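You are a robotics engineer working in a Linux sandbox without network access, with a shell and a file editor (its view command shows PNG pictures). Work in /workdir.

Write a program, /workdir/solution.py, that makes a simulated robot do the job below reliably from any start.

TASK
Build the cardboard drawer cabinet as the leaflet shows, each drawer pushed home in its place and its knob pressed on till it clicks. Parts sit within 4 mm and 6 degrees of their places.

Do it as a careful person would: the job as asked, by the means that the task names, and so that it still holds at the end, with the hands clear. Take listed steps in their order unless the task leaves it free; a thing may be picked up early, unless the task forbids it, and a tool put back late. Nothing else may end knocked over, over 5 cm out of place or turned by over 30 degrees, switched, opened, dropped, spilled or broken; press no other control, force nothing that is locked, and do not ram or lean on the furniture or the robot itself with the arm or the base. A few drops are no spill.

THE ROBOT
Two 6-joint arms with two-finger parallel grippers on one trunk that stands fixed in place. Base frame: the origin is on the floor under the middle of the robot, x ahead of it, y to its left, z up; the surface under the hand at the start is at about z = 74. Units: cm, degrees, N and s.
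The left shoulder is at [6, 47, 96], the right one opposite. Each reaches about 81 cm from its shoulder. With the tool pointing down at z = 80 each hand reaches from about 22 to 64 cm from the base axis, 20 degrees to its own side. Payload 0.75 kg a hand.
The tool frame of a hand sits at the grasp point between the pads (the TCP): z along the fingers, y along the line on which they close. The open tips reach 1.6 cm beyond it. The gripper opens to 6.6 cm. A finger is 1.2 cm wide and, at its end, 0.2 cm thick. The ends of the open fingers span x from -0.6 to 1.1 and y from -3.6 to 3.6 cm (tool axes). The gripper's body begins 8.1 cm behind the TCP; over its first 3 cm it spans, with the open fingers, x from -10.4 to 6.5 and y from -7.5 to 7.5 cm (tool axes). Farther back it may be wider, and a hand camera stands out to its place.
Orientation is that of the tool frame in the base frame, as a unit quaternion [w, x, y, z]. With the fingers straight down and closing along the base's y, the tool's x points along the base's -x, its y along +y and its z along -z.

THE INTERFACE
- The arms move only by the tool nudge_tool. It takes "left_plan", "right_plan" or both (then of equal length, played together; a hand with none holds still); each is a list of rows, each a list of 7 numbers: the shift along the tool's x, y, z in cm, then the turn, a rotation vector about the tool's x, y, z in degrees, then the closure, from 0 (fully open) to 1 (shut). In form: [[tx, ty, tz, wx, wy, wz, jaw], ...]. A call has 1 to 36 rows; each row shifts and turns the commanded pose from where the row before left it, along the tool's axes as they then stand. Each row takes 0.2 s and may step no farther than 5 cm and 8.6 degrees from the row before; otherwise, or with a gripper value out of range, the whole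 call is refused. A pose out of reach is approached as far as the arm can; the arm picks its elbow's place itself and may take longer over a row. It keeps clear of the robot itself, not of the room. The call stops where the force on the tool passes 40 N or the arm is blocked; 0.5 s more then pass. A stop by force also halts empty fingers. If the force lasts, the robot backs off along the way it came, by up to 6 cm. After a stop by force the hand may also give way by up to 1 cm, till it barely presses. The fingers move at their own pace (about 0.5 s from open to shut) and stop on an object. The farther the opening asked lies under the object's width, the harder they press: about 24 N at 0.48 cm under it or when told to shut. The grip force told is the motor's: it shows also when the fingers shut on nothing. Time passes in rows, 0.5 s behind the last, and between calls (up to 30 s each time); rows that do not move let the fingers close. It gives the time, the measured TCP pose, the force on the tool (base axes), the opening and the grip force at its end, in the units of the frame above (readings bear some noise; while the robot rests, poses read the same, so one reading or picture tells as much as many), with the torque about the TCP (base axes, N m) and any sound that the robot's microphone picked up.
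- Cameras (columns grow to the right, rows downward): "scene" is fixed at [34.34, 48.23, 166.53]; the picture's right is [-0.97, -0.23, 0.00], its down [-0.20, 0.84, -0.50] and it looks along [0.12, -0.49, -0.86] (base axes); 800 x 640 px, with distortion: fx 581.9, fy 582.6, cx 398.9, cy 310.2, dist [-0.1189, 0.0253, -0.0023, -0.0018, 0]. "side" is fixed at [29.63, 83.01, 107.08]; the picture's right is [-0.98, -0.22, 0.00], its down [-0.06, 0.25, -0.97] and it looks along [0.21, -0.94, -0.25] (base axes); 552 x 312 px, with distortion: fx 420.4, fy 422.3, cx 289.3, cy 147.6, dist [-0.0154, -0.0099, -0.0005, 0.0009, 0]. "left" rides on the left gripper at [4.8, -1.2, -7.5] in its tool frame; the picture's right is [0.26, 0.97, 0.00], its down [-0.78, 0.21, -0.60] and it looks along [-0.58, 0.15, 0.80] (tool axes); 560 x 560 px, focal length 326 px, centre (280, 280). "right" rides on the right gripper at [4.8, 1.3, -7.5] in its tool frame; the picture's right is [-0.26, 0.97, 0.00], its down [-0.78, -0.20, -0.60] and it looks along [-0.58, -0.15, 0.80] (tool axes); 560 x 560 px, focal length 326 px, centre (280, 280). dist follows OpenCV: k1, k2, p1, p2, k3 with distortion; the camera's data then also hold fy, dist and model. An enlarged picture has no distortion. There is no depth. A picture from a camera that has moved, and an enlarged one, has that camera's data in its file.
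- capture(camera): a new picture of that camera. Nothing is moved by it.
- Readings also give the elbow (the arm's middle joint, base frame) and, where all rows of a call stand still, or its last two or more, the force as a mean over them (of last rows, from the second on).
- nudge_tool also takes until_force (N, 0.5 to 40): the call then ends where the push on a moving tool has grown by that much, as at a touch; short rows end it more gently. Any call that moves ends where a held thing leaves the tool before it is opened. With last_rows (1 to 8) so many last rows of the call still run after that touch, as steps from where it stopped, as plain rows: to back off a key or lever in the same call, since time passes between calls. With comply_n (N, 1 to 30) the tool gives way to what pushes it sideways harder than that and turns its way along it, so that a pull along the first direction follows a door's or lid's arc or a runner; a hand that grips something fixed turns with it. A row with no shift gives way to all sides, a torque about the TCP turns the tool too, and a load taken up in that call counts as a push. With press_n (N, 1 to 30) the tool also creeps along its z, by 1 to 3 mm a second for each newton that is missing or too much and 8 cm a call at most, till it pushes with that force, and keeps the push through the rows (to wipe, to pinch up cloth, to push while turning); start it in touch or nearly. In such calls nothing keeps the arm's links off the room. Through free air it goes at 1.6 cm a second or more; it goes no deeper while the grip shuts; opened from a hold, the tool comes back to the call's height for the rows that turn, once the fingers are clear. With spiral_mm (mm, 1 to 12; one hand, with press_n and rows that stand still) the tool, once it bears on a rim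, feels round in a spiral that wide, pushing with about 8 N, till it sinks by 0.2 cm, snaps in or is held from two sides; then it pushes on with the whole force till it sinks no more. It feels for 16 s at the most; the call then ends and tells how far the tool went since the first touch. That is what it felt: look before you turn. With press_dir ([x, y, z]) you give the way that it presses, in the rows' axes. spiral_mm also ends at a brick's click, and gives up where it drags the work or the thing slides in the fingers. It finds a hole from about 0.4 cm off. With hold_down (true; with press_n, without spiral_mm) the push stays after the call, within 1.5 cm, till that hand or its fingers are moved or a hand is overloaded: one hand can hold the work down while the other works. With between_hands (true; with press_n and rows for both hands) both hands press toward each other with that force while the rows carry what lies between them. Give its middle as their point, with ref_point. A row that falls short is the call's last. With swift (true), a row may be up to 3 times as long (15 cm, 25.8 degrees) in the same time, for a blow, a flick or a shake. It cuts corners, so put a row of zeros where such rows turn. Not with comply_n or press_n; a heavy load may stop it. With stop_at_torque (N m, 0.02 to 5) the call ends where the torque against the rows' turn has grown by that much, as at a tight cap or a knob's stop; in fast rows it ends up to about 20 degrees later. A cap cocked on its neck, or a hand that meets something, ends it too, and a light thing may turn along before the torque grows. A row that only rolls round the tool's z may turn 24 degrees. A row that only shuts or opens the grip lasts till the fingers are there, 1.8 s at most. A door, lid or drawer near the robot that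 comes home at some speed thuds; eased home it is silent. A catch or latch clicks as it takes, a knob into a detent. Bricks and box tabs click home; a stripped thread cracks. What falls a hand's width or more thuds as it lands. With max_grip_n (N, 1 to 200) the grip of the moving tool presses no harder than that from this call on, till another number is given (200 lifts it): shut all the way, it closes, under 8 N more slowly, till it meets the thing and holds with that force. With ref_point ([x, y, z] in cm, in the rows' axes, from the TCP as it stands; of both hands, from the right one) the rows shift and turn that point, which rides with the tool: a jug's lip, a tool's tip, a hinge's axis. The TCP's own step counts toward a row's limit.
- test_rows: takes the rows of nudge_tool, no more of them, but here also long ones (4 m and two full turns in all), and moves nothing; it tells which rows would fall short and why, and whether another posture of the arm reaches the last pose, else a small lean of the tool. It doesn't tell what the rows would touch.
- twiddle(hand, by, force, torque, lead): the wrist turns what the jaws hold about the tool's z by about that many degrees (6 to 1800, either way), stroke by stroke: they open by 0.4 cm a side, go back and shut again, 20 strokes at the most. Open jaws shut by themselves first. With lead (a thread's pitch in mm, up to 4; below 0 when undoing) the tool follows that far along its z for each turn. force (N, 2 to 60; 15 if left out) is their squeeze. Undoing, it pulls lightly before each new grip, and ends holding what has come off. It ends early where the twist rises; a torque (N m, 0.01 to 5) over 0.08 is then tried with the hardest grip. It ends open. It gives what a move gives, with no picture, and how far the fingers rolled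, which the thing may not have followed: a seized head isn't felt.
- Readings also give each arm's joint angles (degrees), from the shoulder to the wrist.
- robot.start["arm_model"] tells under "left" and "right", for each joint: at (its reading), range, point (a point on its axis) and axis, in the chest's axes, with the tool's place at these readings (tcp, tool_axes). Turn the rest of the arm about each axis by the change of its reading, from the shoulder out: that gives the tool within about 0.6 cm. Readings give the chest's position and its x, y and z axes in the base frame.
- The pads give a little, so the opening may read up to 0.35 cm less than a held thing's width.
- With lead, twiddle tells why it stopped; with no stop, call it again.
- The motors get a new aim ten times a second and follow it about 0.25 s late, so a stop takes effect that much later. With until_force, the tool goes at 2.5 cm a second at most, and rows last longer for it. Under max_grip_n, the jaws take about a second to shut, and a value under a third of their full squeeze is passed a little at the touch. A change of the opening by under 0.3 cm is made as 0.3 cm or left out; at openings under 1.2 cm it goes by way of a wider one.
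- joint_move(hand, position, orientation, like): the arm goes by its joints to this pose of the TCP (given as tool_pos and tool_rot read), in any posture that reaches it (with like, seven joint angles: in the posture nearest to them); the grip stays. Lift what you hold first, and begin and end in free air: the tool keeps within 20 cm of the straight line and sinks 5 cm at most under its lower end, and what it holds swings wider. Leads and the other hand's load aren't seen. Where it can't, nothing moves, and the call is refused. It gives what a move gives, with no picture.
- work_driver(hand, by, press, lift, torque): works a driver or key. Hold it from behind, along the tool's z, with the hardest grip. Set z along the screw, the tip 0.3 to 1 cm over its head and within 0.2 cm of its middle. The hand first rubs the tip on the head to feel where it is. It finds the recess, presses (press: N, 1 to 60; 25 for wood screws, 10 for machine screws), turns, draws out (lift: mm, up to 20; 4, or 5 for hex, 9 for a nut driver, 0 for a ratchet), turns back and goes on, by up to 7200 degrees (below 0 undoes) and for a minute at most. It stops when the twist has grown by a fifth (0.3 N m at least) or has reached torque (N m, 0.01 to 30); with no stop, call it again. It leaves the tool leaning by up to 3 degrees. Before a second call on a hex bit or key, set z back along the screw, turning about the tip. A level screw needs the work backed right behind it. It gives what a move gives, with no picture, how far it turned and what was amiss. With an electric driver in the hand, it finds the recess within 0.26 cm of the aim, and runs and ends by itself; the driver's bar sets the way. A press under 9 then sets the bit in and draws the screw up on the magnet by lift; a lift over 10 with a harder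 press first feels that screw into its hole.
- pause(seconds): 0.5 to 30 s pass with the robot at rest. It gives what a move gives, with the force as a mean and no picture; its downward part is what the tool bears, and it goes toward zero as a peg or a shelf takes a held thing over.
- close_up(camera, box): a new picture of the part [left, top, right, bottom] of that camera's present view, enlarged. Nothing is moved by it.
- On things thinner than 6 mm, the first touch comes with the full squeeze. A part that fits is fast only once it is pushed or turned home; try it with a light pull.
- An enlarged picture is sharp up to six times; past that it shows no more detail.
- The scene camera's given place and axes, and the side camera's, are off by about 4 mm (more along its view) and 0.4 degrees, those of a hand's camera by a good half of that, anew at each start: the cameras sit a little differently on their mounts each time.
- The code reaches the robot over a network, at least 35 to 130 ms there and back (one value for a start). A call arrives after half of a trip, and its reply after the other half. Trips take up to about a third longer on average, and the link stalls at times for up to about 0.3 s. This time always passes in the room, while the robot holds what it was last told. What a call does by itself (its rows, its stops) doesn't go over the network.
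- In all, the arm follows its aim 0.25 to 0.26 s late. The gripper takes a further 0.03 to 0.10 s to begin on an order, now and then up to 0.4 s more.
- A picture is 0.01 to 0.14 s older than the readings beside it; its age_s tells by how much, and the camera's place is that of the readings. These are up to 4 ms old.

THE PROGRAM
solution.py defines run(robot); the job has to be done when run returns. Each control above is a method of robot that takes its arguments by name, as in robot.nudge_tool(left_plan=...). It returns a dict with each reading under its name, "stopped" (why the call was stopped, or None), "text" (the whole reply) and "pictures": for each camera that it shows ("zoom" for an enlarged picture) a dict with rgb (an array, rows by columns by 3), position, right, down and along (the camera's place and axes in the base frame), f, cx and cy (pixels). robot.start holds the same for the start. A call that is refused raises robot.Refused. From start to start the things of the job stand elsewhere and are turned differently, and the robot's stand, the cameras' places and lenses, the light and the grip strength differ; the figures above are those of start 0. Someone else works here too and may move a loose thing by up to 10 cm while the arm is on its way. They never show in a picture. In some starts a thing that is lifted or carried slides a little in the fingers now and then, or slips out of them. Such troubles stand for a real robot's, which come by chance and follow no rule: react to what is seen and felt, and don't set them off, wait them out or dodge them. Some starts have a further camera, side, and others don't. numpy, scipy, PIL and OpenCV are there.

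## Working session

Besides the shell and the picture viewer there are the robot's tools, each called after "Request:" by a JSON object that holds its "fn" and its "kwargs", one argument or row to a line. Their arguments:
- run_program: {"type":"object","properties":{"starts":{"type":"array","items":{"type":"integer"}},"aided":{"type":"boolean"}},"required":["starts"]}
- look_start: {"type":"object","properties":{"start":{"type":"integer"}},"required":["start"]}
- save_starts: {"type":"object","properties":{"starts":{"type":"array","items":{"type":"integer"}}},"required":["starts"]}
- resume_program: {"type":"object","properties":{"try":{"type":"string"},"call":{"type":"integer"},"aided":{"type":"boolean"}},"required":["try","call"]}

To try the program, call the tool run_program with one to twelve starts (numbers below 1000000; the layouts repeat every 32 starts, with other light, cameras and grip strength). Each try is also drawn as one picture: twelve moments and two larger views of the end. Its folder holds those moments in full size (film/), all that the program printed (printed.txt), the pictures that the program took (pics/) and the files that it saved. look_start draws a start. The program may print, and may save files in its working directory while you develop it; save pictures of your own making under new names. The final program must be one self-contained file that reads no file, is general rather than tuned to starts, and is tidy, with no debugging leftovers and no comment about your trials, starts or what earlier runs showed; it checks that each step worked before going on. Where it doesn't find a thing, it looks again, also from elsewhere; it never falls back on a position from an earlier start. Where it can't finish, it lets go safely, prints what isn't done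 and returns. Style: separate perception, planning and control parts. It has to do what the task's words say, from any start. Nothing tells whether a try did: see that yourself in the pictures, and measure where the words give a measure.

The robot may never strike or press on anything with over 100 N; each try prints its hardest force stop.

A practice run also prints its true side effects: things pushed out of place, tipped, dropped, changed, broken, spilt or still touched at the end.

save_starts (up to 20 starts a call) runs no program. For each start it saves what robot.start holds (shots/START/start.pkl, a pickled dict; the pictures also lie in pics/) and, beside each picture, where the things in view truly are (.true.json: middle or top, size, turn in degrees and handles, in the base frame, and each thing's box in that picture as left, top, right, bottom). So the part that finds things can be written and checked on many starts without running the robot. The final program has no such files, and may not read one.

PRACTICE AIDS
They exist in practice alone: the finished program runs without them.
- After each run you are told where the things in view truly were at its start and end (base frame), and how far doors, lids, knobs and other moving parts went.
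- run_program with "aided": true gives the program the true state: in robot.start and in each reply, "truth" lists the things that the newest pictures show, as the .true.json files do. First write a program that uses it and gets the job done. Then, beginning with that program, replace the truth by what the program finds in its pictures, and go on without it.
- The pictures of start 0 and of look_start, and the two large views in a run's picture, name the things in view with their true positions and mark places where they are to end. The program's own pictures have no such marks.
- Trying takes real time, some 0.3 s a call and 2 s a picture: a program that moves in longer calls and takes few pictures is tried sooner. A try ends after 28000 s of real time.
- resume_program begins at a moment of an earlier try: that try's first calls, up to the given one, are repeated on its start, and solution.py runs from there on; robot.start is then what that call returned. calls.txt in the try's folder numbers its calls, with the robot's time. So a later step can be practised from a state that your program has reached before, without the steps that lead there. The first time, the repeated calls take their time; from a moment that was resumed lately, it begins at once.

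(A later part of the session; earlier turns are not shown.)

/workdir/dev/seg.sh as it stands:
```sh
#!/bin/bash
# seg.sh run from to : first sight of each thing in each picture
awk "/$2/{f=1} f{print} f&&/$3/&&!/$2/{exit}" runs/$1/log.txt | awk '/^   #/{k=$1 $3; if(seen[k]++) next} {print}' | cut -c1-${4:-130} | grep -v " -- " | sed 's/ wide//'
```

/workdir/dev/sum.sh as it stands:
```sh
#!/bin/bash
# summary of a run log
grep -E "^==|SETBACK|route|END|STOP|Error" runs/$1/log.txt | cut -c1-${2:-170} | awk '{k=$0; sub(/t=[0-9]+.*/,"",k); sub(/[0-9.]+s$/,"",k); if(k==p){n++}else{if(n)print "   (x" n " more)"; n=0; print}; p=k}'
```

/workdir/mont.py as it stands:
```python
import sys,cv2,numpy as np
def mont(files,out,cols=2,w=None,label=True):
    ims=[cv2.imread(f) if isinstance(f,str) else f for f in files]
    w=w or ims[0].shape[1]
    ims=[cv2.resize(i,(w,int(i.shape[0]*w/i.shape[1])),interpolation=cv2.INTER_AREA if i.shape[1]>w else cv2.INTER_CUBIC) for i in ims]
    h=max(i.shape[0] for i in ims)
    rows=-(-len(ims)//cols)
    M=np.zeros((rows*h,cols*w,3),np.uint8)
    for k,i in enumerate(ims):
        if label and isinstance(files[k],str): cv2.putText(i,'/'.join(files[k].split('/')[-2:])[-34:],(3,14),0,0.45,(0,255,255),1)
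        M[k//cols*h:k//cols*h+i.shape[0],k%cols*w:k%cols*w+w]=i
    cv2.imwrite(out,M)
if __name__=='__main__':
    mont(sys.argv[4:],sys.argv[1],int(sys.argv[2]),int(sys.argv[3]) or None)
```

View /workdir/runs/031_start0/film.png

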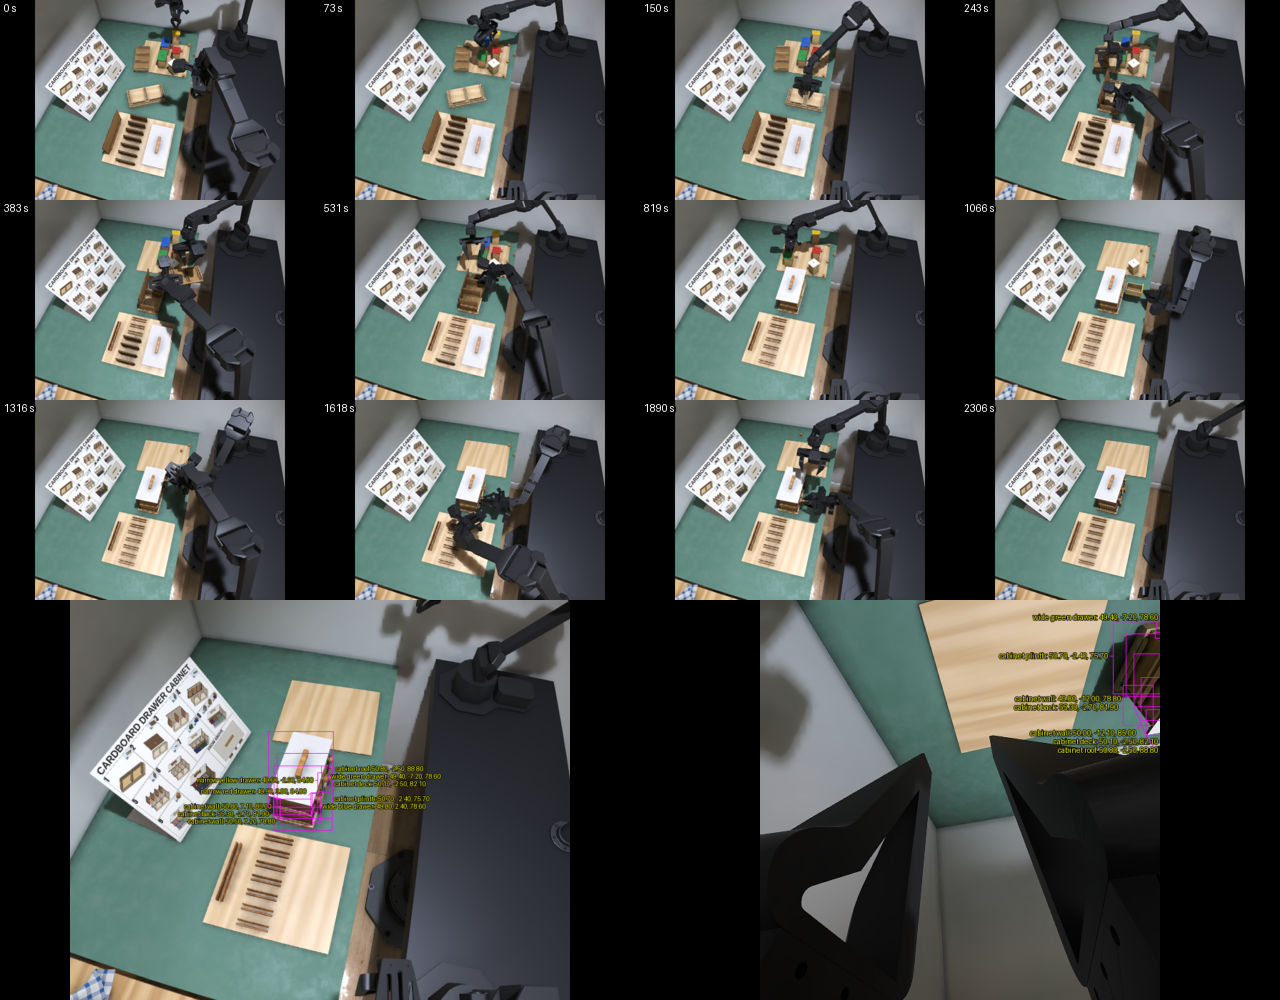

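```bash
cd /workdir; dev/sum.sh 031_start1 150; dev/seg.sh 031_start1 "== lower wall 1" "== lower wall 2" 120 | head -60
```

```text
== find parts t=0 call=0 real=1
== set out plinth t=86 call=33 real=544
  route NONE 0.0s
   (x2 more)
  route pick r w1.49 tilt9 c5.1 | fit r w1.49 tilt9 c7.6 0.0s
  route NONE 0.0s
  route pick r w1.49 tilt9 c4.6 | fit r w1.49 tilt9 c3.8 0.0s
  route pick r w1.49 tilt29 c0.6 | put down r w1.49 tilt29 c0.4,r w1.49 tilt19 c0.5[38. -6. 74.] | fit r w1.49 tilt20 c0.8 0.4s
   (x1 more)
  route put down r w1.49 tilt29 c0.4,r w1.49 tilt19 c0.5[38. -6. 74.] | fit r w1.49 tilt20 c0.8 0.2s
  route pick r w1.49 tilt19 c0.5 | fit r w1.49 tilt20 c0.8 0.1s
  route fit r w1.49 tilt20 c0.9 0.0s
== back t=186 call=77 real=676
  route pick l w0.60 tilt60 c1.9 | fit l w0.60 tilt59 c1.9 0.1s
  route fit l w0.60 tilt60 c1.9 0.2s
== lower wall 1 t=226 call=116 real=763
  route pick l w0.60 tilt29 c0.4 | fit l w0.60 tilt30 c0.4 0.3s
   (x1 more)
!! SETBACK the wall does not lie as it seemed to t=239 call=120
== lower wall 1 t=239 call=120 real=778
  route pick l w0.60 tilt11 c0.2 | fit l w0.60 tilt15 c0.4 0.2s
   (x1 more)
  route fit l w0.60 tilt14 c0.6 0.3s
== lower wall 2 t=289 call=162 real=871
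  route pick l w0.60 tilt18 c0.1 | hand over l w0.60 tilt90 c0.4,r w0.60 tilt90 c0.4F[44.  6. 93.] | fit r w0.60 tilt15 c0.1 0.3s
   (x1 more)
  route hand over l w0.60 tilt78 c0.4,r w0.60 tilt79 c0.4F[44.  6. 93.] | fit r w0.60 tilt15 c0.1 0.1s
  route fit r w0.60 tilt15 c0.1 0.1s
== lower wall 3 t=366 call=226 real=992
  route pick l w0.60 tilt22 c0.1 | hand over l w0.60 tilt90 c0.4,r w0.60 tilt90 c0.4F[44.  6. 93.] | fit r w0.60 tilt15 c0.1 0.4s
   (x1 more)
  route hand over l w0.60 tilt78 c0.4,r w0.60 tilt79 c0.4F[44.  6. 93.] | fit r w0.60 tilt15 c0.1 0.3s
  route fit r w0.60 tilt15 c0.1 0.1s
== deck t=434 call=279 real=1097
  route pick r w1.49 tilt3 c0.0 | fit r w1.49 tilt0 c0.0 0.2s
  route fit r w1.49 tilt1 c0.1 0.2s
== upper wall 1 t=485 call=320 real=1180
  route pick l w0.60 tilt31 c0.5 | fit l w0.60 tilt30 c0.4 0.3s
   (x1 more)
!! SETBACK the left hand shut to 0.0 cm on the wall t=505 call=330
== upper wall 1 t=505 call=330 real=1201
  route pick l w0.60 tilt17 c0.7 | fit l w0.60 tilt15 c0.6 0.2s
   (x1 more)
!! SETBACK the left hand shut to 0.0 cm on the wall t=522 call=341
== upper wall 1 t=522 call=341 real=1219
  route pick l w0.60 tilt17 c0.7 | fit l w0.60 tilt15 c0.7 0.3s
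   (x1 more)
!! SETBACK the left hand shut to 0.0 cm on the wall t=542 call=354
== upper wall 1 t=542 call=354 real=1240
  route pick l w0.60 tilt31 c0.8 | fit l w0.60 tilt30 c0.8 0.2s
   (x1 more)
!! SETBACK the left hand shut to 0.0 cm on the wall t=558 call=363
== upper wall 1 t=558 call=363 real=1259
  route pick l w0.60 tilt17 c0.4 | fit l w0.60 tilt15 c0.6 0.3s
   (x1 more)
!! SETBACK the left hand shut to 0.0 cm on the wall t=575 call=374
== upper wall 1 t=575 call=374 real=1277
  route pick l w0.60 tilt31 c0.9 | fit l w0.60 tilt30 c0.8 0.5s
   (x1 more)
!! SETBACK the left hand shut to 0.0 cm on the wall t=591 call=383
END t=591 calls=383 real=1293
== lower wall 1 t=226 call=116 real=763
  route pick l w0.60 tilt29 c0.4 | fit l w0.60 tilt30 c0.4 0.3s
  route pick l w0.60 tilt29 c0.4 | fit l w0.60 tilt30 c0.4 0.3s
 pick wall  t=226 call=116 real=763
   #53 left wall s0.22 n225 c0.68 NO [ 0.21  0.08 -0.01] [-0.   0.4  0.2]
      surprise 25
!! SETBACK the wall does not lie as it seemed to t=239 call=120
  TRUTH plinth [49.9, -7.7, 75.7] -91.0 back[-0.1  4.5  7.9] y0 t0
  BELIEF back[-0.02  0.05 -0.  ]
== lower wall 1 t=239 call=120 real=778
 visit  t=239 call=120 real=778
   #54 left wall s0.21 n131 c0.72 NO [-0.07 -0.04 -0.07] [-0.3  0.7 -0.1]
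   #54 left plinth s0.61 n463 c0.95 ok [ 0.   -0.4  -0.04] [ 0.3 -0.1  0.2]
   #54 left roof s0.06 n124 c0.06 NO [0.02 0.05 0.03] [0.2 0.  0.1]
 hunt wall t=241 call=122 real=782
   #55 scene deck s0.32 n132 c0.89 ok [0.08 0.09 0.09] [-1.  -0.3 -0.3]
      surprise 27
   #55 scene plinth s0.53 n477 c0.91 ok [0.06 0.   0.01] [ 0.3 -0.1 -0. ]
   #55 scene wall s0.12 n165 c0.52 NO [-0.03 -0.02 -0.01] [-0.  -0.  -0.2]
   #55 scene roof s0.74 n431 c0.88 ok [-0.02  0.12  0.15] [-1.5  0.8  0.3]
      surprise 31
  found wall [61.4 18.8 77.4] margin inf
  route pick l w0.60 tilt11 c0.2 | fit l w0.60 tilt15 c0.4 0.2s
  route pick l w0.60 tilt11 c0.2 | fit l w0.60 tilt15 c0.4 0.2s
 pick wall  t=246 call=124 real=790
   #56 left wall s0.29 n240 c0.59 NO [-0.57  0.17  0.74] [ 1.5 -0.   2.1]
      surprise 35
    settle 0.21 -> 0.16 in 1
   #57 left wall s0.41 n277 c0.49 ok [-0.    0.04  0.18] [-0.3  0.4  0.3]
    settle 0.10 -> 0.10 in 0
  close_on left wall  t=258 call=130 real=804
    shut 0.50 of 0.60 off [ 0.19 -0.    0.06]
   #58 left wall(held) s0.38 n197 c0.84 ok [ 0.   -0.07 -0.15] [ 0.5 -0.5  0.7]
  route fit l w0.60 tilt14 c0.6 0.3s
 fit wall lower wall 1  t=262 call=133 real=813
  post_watcher  wall  t=264 call=134 real=815
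    watcher ['right', 'left'] [ 39. -15.  87.]
   #59 right plinth s0.55 n278 c0.86 ok [ 0.29 -0.2  -0.02] [-0.2  0.2  0.1]
   #60 left plinth s0.53 n464 c0.88 ok [ 0.21  0.02 -0.12] [ 0.1 -0.3  0.1]
   #61 scene plinth s0.46 n461 c0.80 ok [ 0.06  0.05 -0.01] [-0.1  0.2 -0. ]
   #62 side plinth s0.46 n438 c0.78 ok [0.   0.03 0.02] [ 0.   0.1 -0. ]
   #59 right back s0.89 n130 c0.94 ok [ 0.04 -0.01 -0.09] [-0.6  0.3 -0.1]
   #61 scene back s0.64 n370 c0.96 ok [-0.01 -0.06  0.03] [ 0.5 -0.1 -0.2]
   #62 side back s0.46 n137 c0.92 ok [-0.   -0.02 -0.  ] [-0.1  0.   0.1]
   #59 right wall(held) s0.30 n120 c0.77 NO [ 0.04 -0.25  0.04] [ 0.7 -0.2  1. ]
   #60 left wall(held) s0.34 n179 c0.75 ok [0.01 0.11 0.01] [ 0.1 -0.5  0.6]
   #61 scene wall(held) s0.08 n263 c0.74 NO [ 0.1  -0.12  0.24] [ 0.8  0.4 -0.3]
   #62 side wall(held) s0.15 n207 c0.87 NO [0.01 0.1  0.04] [ 0.4 -0.1 -0.2]
      surprise 26
      surprise 30
   #63 right plinth s0.42 n275 c0.80 ok [0.04 0.   0.04] [0.  0.2 0. ]
   #64 left plinth s0.45 n406 c0.86 ok [ 0.08  0.08 -0.08] [-0.  -0.2  0.1]
   #63 right back s0.94 n104 c0.93 ok [ 0.02 -0.02  0.  ] [-0.4 -0.  -0.1]
   #63 right wall(held) s0.67 n175 c0.86 ok [-0.02  0.03 -0.05] [ 0.2 -0.1  0. ]
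   #64 left wall(held) s0.60 n126 c0.96 ok [-0.01 -0.01 -0.04] [-0.3  0.2 -0.1]
    settle 0.33 -> 0.09 in 6
   advance from [-0.02 -0.16  1.55  0.  ] call=148
   #65 right plinth s0.42 n226 c0.81 ok [ 0.   -0.02  0.02] [0. 0. 0.]
   #66 left plinth s0.44 n263 c0.84 ok [-0.01  0.06  0.01] [-0.4 -0.2  0. ]
   #67 scene plinth s0.39 n479 c0.75 ok [ 0.02  0.04 -0.01] [-0.1  0.  -0.1]
```

```bash
cd /workdir; cat src/j_scout.py src/e2_eyes.py
```

```text
from i_motion import *  # dev

# =============================================================================
# Control, part 3: taking the cameras round to find the parts
# =============================================================================

SPOTS = np.array([(x, y, TRAY_TOP + 1) for x in (32, 46, 60) for y in range(-52, 50, 16)])


def shifting_leeway(thing):
    """How far a resting part may have been nudged."""
    return resting_doubt(thing.kind, thing.pose, 1.0, 7, *((0.02, 0.1) if thing.kind is PLINTH else (0.3, 3)))


class Scout:
    def __init__(self, world, eyes, planner, motion):
        self.world, self.eyes, self.planner, self.motion = world, eyes, planner, motion

    def survey(self):
        """Finds the parts, and learns on them how the arms and cameras truly stand."""
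        world, eyes = self.world, self.eyes
        self.clear_view()
        tiles = eyes.overview(["scene"], WORK_AREA)
        world.table.take(tiles)
        eyes.look_for([model for model in self.sought() if model not in (WALL, BACK, KNOB)], tiles, WORK_AREA)
        if world.plinth is None:
            self.hunt(PLINTH)
        self.review(eyes.shots(eyes.fixed, [world.plinth]), [world.plinth])
        views = [view for hand in world.hands.values() for view in self.tour(hand)]
        for view in tiles:
            view.pose = world.cameras[view.camera].pose
        world.table = Table()
        world.table.take(tiles + views)
        for thing in world.loose():
            if thing.misses and thing is not world.plinth:
                world.forget(thing)
        eyes.look_for(self.sought(), tiles + views, WORK_AREA)
        world.lost = [kind for kind in world.missing() if kind is not KNOB]

    def sought(self):
        """The models of what is missing. As long as no panel is known, they are looked for as they stand in their rack."""
        missing = self.world.missing()
        return [RACK] + [kind for kind in missing if kind not in (WALL, BACK)] if missing.count(WALL) + missing.count(BACK) == len(RACKED) else missing

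    def tour(self, hand):
        """Views of all that lies on the hand's side of the table; while parts are missing, of all that is not bare there."""
        world, views, visited = self.world, self.calibrate(hand), [self.world.plinth.middle]
        waiting = [thing for thing in world.loose() if thing is not world.plinth and self.nearer_hand(thing.middle) is hand]
        while waiting:
            visited.append(np.mean([thing.middle for thing in waiting if np.linalg.norm(thing.middle - waiting[0].middle) < 17], axis=0))
            waiting = [thing for thing in waiting[1:] if np.linalg.norm(thing.middle - visited[-1]) > 12]
            views += self.visit(visited[-1])
        for spot in SPOTS if set(world.missing()) - {KNOB} or any(thing.misses for thing in world.loose()) else ():
            covered = not world.table.is_bare(spot + np.mgrid[-4:4:3j, -4:4:3j, 0:0:1j].reshape(3, -1).T).mean() > 0.6
            if covered and self.nearer_hand(spot) is hand and np.linalg.norm(spot - visited, axis=1).min() > 12:
                visited.append(spot)
                views += self.visit(spot)
        self.motion.park(hand)
        return views

    def clear_view(self):
        for hand in self.world.hands.values():
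            self.motion.park(hand)

    def nearer_hand(self, point):
        return self.world.hands["left" if point[1] > 0 else "right"]

    def calibrate(self, hand):
        """Looks at the plinth from three sides."""
        plinth, views = self.world.plinth, []
        toward = heading(hand.arm.kinematics.shoulder - plinth.middle)
        for distance, azimuths, elevations in ((26, (-20, 0, 20), (50, 60)), (19, (50, 70), (45, 60)), (22, (-50, -70), (45, 60))):
            angles = self.planner.viewpoint(hand, plinth.middle, distance, [toward + a for a in azimuths], elevations)
            if angles is not None:
                self.motion.go(hand, angles)
                views.append(self.eyes.shoot(hand.side))
                self.review(views[-1:], [plinth])
        return views

    def visit(self, spot):
        """The view (if there is one) of a spot from an empty hand; what is known to lie there is checked."""
        first = self.nearer_hand(spot)
        for hand in (first, self.planner.other(first)):
            angles = self.planner.viewpoint(hand, spot, 27, elevations=(50, 65, 80)) if hand.load is None else None
            if angles is not None:
                self.motion.go(hand, angles, FULL_OPENING)
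                views = [self.eyes.shoot(hand.side)]
                self.review(views, self.around(spot, 18))
                return views
        return []

    def around(self, point, radius):
        """The loose parts near a point, the nearest first."""
        gaps = {thing: np.linalg.norm(thing.middle - point) - 0.5 * thing.shape.radius for thing in self.world.loose()}
        return sorted((thing for thing in gaps if gaps[thing] < radius), key=gaps.get)

    def review(self, views, things):
        """Measures resting parts and counts how often in a row each was not there."""
        for thing in things:
            found = self.eyes.measure(views, thing, shifting_leeway(thing))
            thing.misses = 0 if found else thing.misses + (found is not None)

    def make_sure(self):
        """Takes another look at parts that were not where they were believed to be, and searches for those that are gone."""
        world = self.world
        if world.plinth.misses and world.plinth.loose:
            self.find_cabinet()
        for thing in world.loose():
            if thing.misses and thing is not world.plinth:
                self.visit(thing.middle)
                if thing.misses > 1:
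                    world.forget(thing)
        while world.lost:
            if (kind := world.lost.pop()) in world.missing():
                self.hunt(kind)

    def find_cabinet(self):
        plinth = self.world.plinth
        self.clear_view()
        area = np.clip(plinth.middle[:2] + [[-24], [24]], *WORK_AREA)
        self.eyes.find_cabinet(self.eyes.overview(["scene"], area), area)
        self.review(self.eyes.shots(self.eyes.fixed, [plinth]), [plinth])
        self.visit(plinth.middle)
        if plinth.misses:
            raise Setback("the cabinet is nowhere to be seen")

    def hunt(self, kind):
        """Searches for a missing part: first near where it was last seen, from afar and then with the hands' cameras."""
        world, eyes = self.world, self.eyes
        wanted, near = world.missing().count(kind), world.last_seen.get(kind)

        def found(views, area):
            eyes.look_for([RACK] if RACK in self.sought() and kind in (WALL, BACK) else [kind] * (wanted if kind is KNOB else 1), views, area)
            return world.missing().count(kind) < wanted

        self.clear_view()
        for area in [WORK_AREA] if near is None else [np.clip(near[:2] + [[-16], [16]], *WORK_AREA), WORK_AREA]:
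            tiles = eyes.overview(["scene"], area)
            self.review(tiles, world.loose())
            if found(tiles, area):
                return
        for spot in sorted(SPOTS, key=lambda spot: np.linalg.norm(spot - (SPOTS.mean(0) if near is None else near))):
            views = self.visit(spot)
            if views and found(views + tiles, np.clip(spot[:2] + [[-14], [14]], *WORK_AREA)):
                return
        raise Setback(f"the {kind.name} is nowhere to be seen")
from e1_search import *  # dev

# =============================================================================
# Perception, part 5: taking pictures and updating the belief from them
# =============================================================================

WORK_AREA = np.array([[19.0, -68.0], [71.0, 56.0]])


@dataclass
class Sight:
    """What one picture says of a thing: whether enough of it is in view, whether it is there, and the fit."""

    in_view: bool
    found: bool
    fit: Fit
    colour: float = 0.0
    surprise: float = 0.0


def agreement(sights):
    """From 0 to 1, how well a thing fits in all those pictures that it is in."""
    sights = [sight for sight in sights if sight.in_view]
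    return sum(s.fit.count * s.fit.support * min(0.5 + s.colour, 1) for s in sights) / max(sum(s.fit.count for s in sights), 1)


class Eyes:
    def __init__(self, link, world):
        self.link, self.world = link, world
        self.gains = {name: [view.gains] for name, view in world.lenses.items()}
        self.fixed = [name for name in world.cameras if name not in world.hands]
        for side in world.hands:
            self.check_fingers(self.restamp(world.lenses[side]))

    def framing(self, camera, points, margin):
        """The box round the points in the camera's picture, and its share of that picture's width; None if they are out of its sight."""
        lens, seen = self.world.lenses[camera], apply(inverse(self.world.cameras[camera].pose), points)
        pixels = lens.project_distorted(seen)
        if np.mean(lens.inside(pixels) & (seen[:, 2] > 2)) < 0.2:
            return None, 1.0
        low, high = pixels.min(0).clip(0, lens.size), pixels.max(0).clip(0, lens.size)
        share = np.clip(((high - low + 2 * margin * lens.f / seen[:, 2].mean()) / lens.size).max(), 1 / 6, 1)
        half = share * lens.size / 2
        middle = np.clip((low + high) / 2, half, lens.size - half)
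        return [int(v) for v in (*np.ceil(middle - half), *np.floor(middle + half))], share

    def shoot(self, camera, points=None, margin=2.0):
        """A new view from the camera, enlarged round the points. A fixed camera gives None if they are out of its sight."""
        world = self.world
        if camera in world.hands:
            self.link.refresh()
        box, share = (None, 1.0) if points is None else self.framing(camera, points, margin)
        if camera in world.hands and share > 0.5:
            picture = self.link.call("capture", camera=camera)["pictures"][camera]
        elif box is None:
            return None
        else:
            picture = self.link.call("close_up", camera=camera, box=box)["pictures"]["zoom"]
        view = View(picture, camera, self.gains[camera])
        for hand in world.hands.values():
            hand.catch_up()
        return self.restamp(view)

    def shots(self, cameras, things):
        """New views of the things from those of the cameras that have them in sight."""
        points = np.concatenate([apply(thing.pose, thing.shape.vertices) for thing in things])
        return list(filter(None, [self.shoot(camera, points) for camera in dict.fromkeys(cameras)]))

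    def restamp(self, view):
        """Gives a view that was just taken the camera's and the arms' poses as they are now believed."""
        view.pose = self.world.cameras[view.camera].pose
        view.arms = [body for hand in self.world.hands.values() for body in hand.bodies()[: 1 if hand.side == view.camera else 4]]
        return view

    def overview(self, cameras, area):
        """Enlarged views from fixed cameras that together cover an area of the table."""
        (x0, y0), (x1, y1) = area
        cuts = np.linspace(y0, y1, 2 + int((y1 - y0) / 44))
        tiles = [np.mgrid[x0:x1:4j, a:b:4j, TABLE_TOP : TABLE_TOP + 8 : 2j].reshape(3, -1).T for a, b in itertools.pairwise(cuts)]
        return list(filter(None, [self.shoot(camera, tile, 1.0) for camera in cameras for tile in tiles]))

    def blockers(self, view, thing):
        """All else that may hide the thing, in the camera's axes."""
        world = self.world
        others = [other for other in world.things if other is not thing]
        bodies = [(other.shape, other.pose) for other in others if not other.firm]
        back = inverse(view.pose)
        return [(shape, back @ T) for shape, T in bodies + view.arms]

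    def sight(self, view, thing, doubt=None):
        """Fits the thing near where it is believed to be (within the given doubt, or the belief's), without changing the belief."""
        belief = self.world.belief
        T, slopes = belief.relative(self.world.cameras[view.camera], thing)
        doubt = (belief.doubt(slopes) if doubt is None else doubt) + carried(spread(0.06, 0.3), pose(-thing.shape.middle))
        blockers = in_the_way(thing.shape, T, self.blockers(self.restamp(view), thing))
        fit = fit_shape(view, thing.shape, T, doubt, blockers)
        if fit.count < FEWEST_POINTS:
            return Sight(False, False, fit)
        colour = colour_agreement(view, thing.shape, fit.pose, blockers)
        return Sight(True, fit.support > GOOD_SUPPORT and (colour > GOOD_COLOUR or fit.count * (fit.support - GOOD_SUPPORT) > 25), fit, colour)

    def accept(self, view, node, fit, middle, floor=1.0, size_doubt=0.0):
        """Takes in a fit. The doubt about the apparent size, as a share, is one about the distance."""
        belief = self.world.belief
        T, slopes = belief.relative(self.world.cameras[view.camera], node)
        farther = size_doubt * np.pad(middle - inverse(T)[:3, 3], (0, 3))
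        noise = floor**2 * carried(spread(0.025, 0.12), pose(-middle)) + np.outer(farther, farther)
        surprise = belief.fuse(slopes, *fit.evidence(T, noise))
        self.restamp(view)
        return surprise

    def check(self, view, thing, doubt=None):
        """Updates the belief if the thing shows where it should."""
        sight = self.sight(view, thing, doubt)
        if sight.found:
            sight.surprise = self.accept(view, thing, sight.fit, thing.shape.middle, size_doubt=0.07 * (thing.kind is KNOB))
        return sight

    def measure(self, views, thing, leeway):
        """Updates the belief from views of one moment. If the thing fits much better elsewhere within the leeway (a covariance),
        it is taken to have moved there. Returns whether it was found, or None if it is not in view."""
        belief, before = self.world.belief, self.world.belief.save()
        sights = {view: sight for view in views if view.shows(thing) > 0.1 and (sight := self.check(view, thing)).in_view}
        if not sights:
            return None
        if agreement(sights.values()) < 0.43 or any(sight.surprise > 30 or not sight.found for sight in sights.values()):
            bar, best, believed = max(agreement(sights.values()) + 0.1, 0.42), belief.save(), thing.local
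            caution = 0.006 * min(400 / sum(sight.fit.count for sight in sights.values()), 1)
            twins = [(other.shape, other.pose) for other in self.world.things if other.kind is thing.kind and other is not thing]
            for first in sorted(sights, key=lambda view: sights[view].fit.support - 0.001 * sights[view].fit.count)[:2]:
                belief.restore(before)
                thing.loosen(leeway)
                allowed = belief.covariance[thing.columns, thing.columns] + spread(0.05, 0.3)
                again = {view: self.check(view, thing) for view in sorted(sights, key=lambda view: view is not first)}
                again[first] = self.sight(first, thing) if len(again) > 1 else again[first]
                step = step_between(believed, thing.local)
                if agreement(again.values()) > bar + caution * min(step @ np.linalg.solve(allowed, step), 30) and has_room(thing.kind, thing.pose, twins):
                    bar, best, sights = agreement(again.values()), belief.save(), again
            belief.restore(best)
        found = [view for view, sight in sights.items() if sight.found]
        if found and not thing.certain:
            self.tell_apart(found, thing, [sights[view].fit for view in found])
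        return bool(found) and agreement(sights.values()) > GOOD_SUPPORT - 0.03

    def tell_apart(self, views, thing, fits):
        """Weighs the fits against the thing's look-alikes, and turns the thing round if one of them is better."""
        shape, leads = thing.shape, 0.0
        doubt = carried(spread(0.15, 1.5), pose(-shape.middle))
        for view, fit in zip(views, fits):
            blockers = in_the_way(shape, fit.pose, self.blockers(self.restamp(view), thing))
            merits = np.array([fit_shape(view, shape, fit.pose @ move, doubt, blockers).merit for move in [np.eye(4), *thing.kind.lookalikes]])
            leads += merits[1:] - merits[0]
        clear = min(1.1 * shape.radius, 7.0)
        thing.certain = abs(max(leads)) > clear
        if max(leads) > 0.6 * clear:
            thing.shift_by(thing.kind.lookalikes[np.argmax(leads)], doubt)
            for view in views:
                self.check(view, thing)

    def check_fingers(self, view):
        """Learns from the open fingers how the hand's camera sits."""
        hand = self.world.hands[view.camera]
        T, slopes = self.world.belief.relative(self.world.cameras[view.camera], hand)
        fit = fit_shape(view, Shape(finger_tips(hand.arm.opening)), T, self.world.belief.doubt(slopes) + spread(0.03, 0.1))
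        if fit.support > 0.35:
            self.accept(view, hand, fit, FINGERTIP, 2.0)

    def look_for(self, models, views, area):
        """Searches the views for the models and adds what is found to the world."""
        world = self.world
        for view in views:
            view.pose = world.cameras[view.camera].pose if view.camera in self.fixed else view.pose
        search = Search(views, world.obstacles())
        for group in ([model for model in models if model is not KNOB], [model for model in models if model is KNOB]):
            for find in search.find_all(group, *world.table.clip(area)):
                for kind, T in RACKED if find.model is RACK else [(find.model, np.eye(4))]:
                    self.adopt(kind, find.pose @ T, carried(find.covariance, T), find.margin, views)

    def find_cabinet(self, views, area):
        """Searches the views for the plinth with all that is built on it; it is taken not to have been turned round."""
        plinth = self.world.plinth
        parts = [plinth, *self.world.built()]
        model = Model("cabinet", [solid.placed(inverse(plinth.pose) @ part.pose) for part in parts for solid in part.kind.shape.solids], [Z])
        find = Search(views, self.world.obstacles(parts)).find(model, *area)
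        if find is not None:
            across = find.pose[:3, 0] * np.sign(find.pose[:3, 0] @ plinth.pose[:3, 0])
            T = flat_pose(*find.pose[:2, 3], TABLE_TOP, heading(across))
            plinth.reset(None, T, resting_doubt(PLINTH, T, 0.6, 2.0))

    def adopt(self, kind, T, covariance, margin, views):
        """Adds a part that was found. What fixed cameras alone have seen of it shares their error."""
        near = covariance + carried(spread(0.15, 1.0), pose(-kind.shape.middle))
        fixed = all(view.camera in self.fixed for view in views)
        if kind is PLINTH:
            T, near = flat_pose(*T[:2, 3], TABLE_TOP, heading(T[:3, 0])), resting_doubt(kind, T, 0.6, 1.5)
        thing = self.world.add(kind, T, near + resting_doubt(kind, T, 2.0 if fixed else 0.3, 1.0))
        thing.certain = not kind.lookalikes or (margin > min(4 * kind.shape.radius, 14) and kind is not ROOF)
        for view in views if fixed else ():
            self.check(view, thing, near)
```

```bash
cd /workdir; R=runs/031_start1; grep -E "found|^==|close_on|shut " $R/log.txt | cut -c1-100 | sed -n 1,70p | tail -52; python mont.py v/m.png 3 520 $R/o/053.jpg $R/o/054.jpg $R/o/055.jpg $R/o/056.jpg $R/o/057.jpg $R/o/058.jpg
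```

```text
  found roof [36.3 20.  75.8] margin 4
  found yellow drawer [ 37.8 -48.5  78.8] margin 19
  found blue drawer [ 45.9 -45.8  78.7] margin 30
  found knob [ 44.1 -26.6  75.5] margin 10
  found knob [ 40.9 -30.8  75.5] margin 10
  found knob [ 30.8 -38.9  75.2] margin 8
  found knob [ 36.7 -32.8  75.5] margin 5
  found knob [ 30.6 -52.7  75.5] margin 9
== set out plinth t=86 call=33 real=544
  close_on right plinth  t=130 call=42 real=585
    shut 1.43 of 1.49 off [ 0.12  0.   -0.11]
  close_on right plinth  t=168 call=62 real=643
    shut 1.43 of 1.49 off [-0.02  0.   -0.05]
== back t=186 call=77 real=676
  close_on left back  t=200 call=86 real=694
    shut 0.53 of 0.60 off [ 0.03  0.   -0.08]
== lower wall 1 t=226 call=116 real=763
== lower wall 1 t=239 call=120 real=778
  found wall [61.4 18.8 77.4] margin inf
  close_on left wall  t=258 call=130 real=804
    shut 0.50 of 0.60 off [ 0.19 -0.    0.06]
== lower wall 2 t=289 call=162 real=871
  close_on left wall  t=299 call=169 real=882
    shut 0.48 of 0.60 off [-0.09 -0.   -0.18]
  close_on right wall  t=321 call=184 real=915
    shut 0.48 of 0.60 off [ 0.02  0.   -0.01]
== lower wall 3 t=366 call=226 real=992
  close_on left wall  t=378 call=232 real=1004
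    shut 0.48 of 0.60 off [-0.07 -0.   -0.12]
  close_on right wall  t=403 call=249 real=1038
    shut 0.48 of 0.60 off [0.17 0.   0.05]
== deck t=434 call=279 real=1097
  close_on right deck  t=448 call=290 real=1113
    shut 1.37 of 1.49 off [-0.2   0.   -0.16]
== upper wall 1 t=485 call=320 real=1180
  close_on left wall  t=501 call=327 real=1197
!! SETBACK the left hand shut to 0.0 cm on the wall t=505 call=330
== upper wall 1 t=505 call=330 real=1201
  close_on left wall  t=518 call=338 real=1216
!! SETBACK the left hand shut to 0.0 cm on the wall t=522 call=341
== upper wall 1 t=522 call=341 real=1219
  close_on left wall  t=538 call=351 real=1236
!! SETBACK the left hand shut to 0.0 cm on the wall t=542 call=354
== upper wall 1 t=542 call=354 real=1240
  close_on left wall  t=554 call=360 real=1255
!! SETBACK the left hand shut to 0.0 cm on the wall t=558 call=363
== upper wall 1 t=558 call=363 real=1259
  close_on left wall  t=571 call=371 real=1274
!! SETBACK the left hand shut to 0.0 cm on the wall t=575 call=374
== upper wall 1 t=575 call=374 real=1277
  close_on left wall  t=587 call=380 real=1290
!! SETBACK the left hand shut to 0.0 cm on the wall t=591 call=383
```

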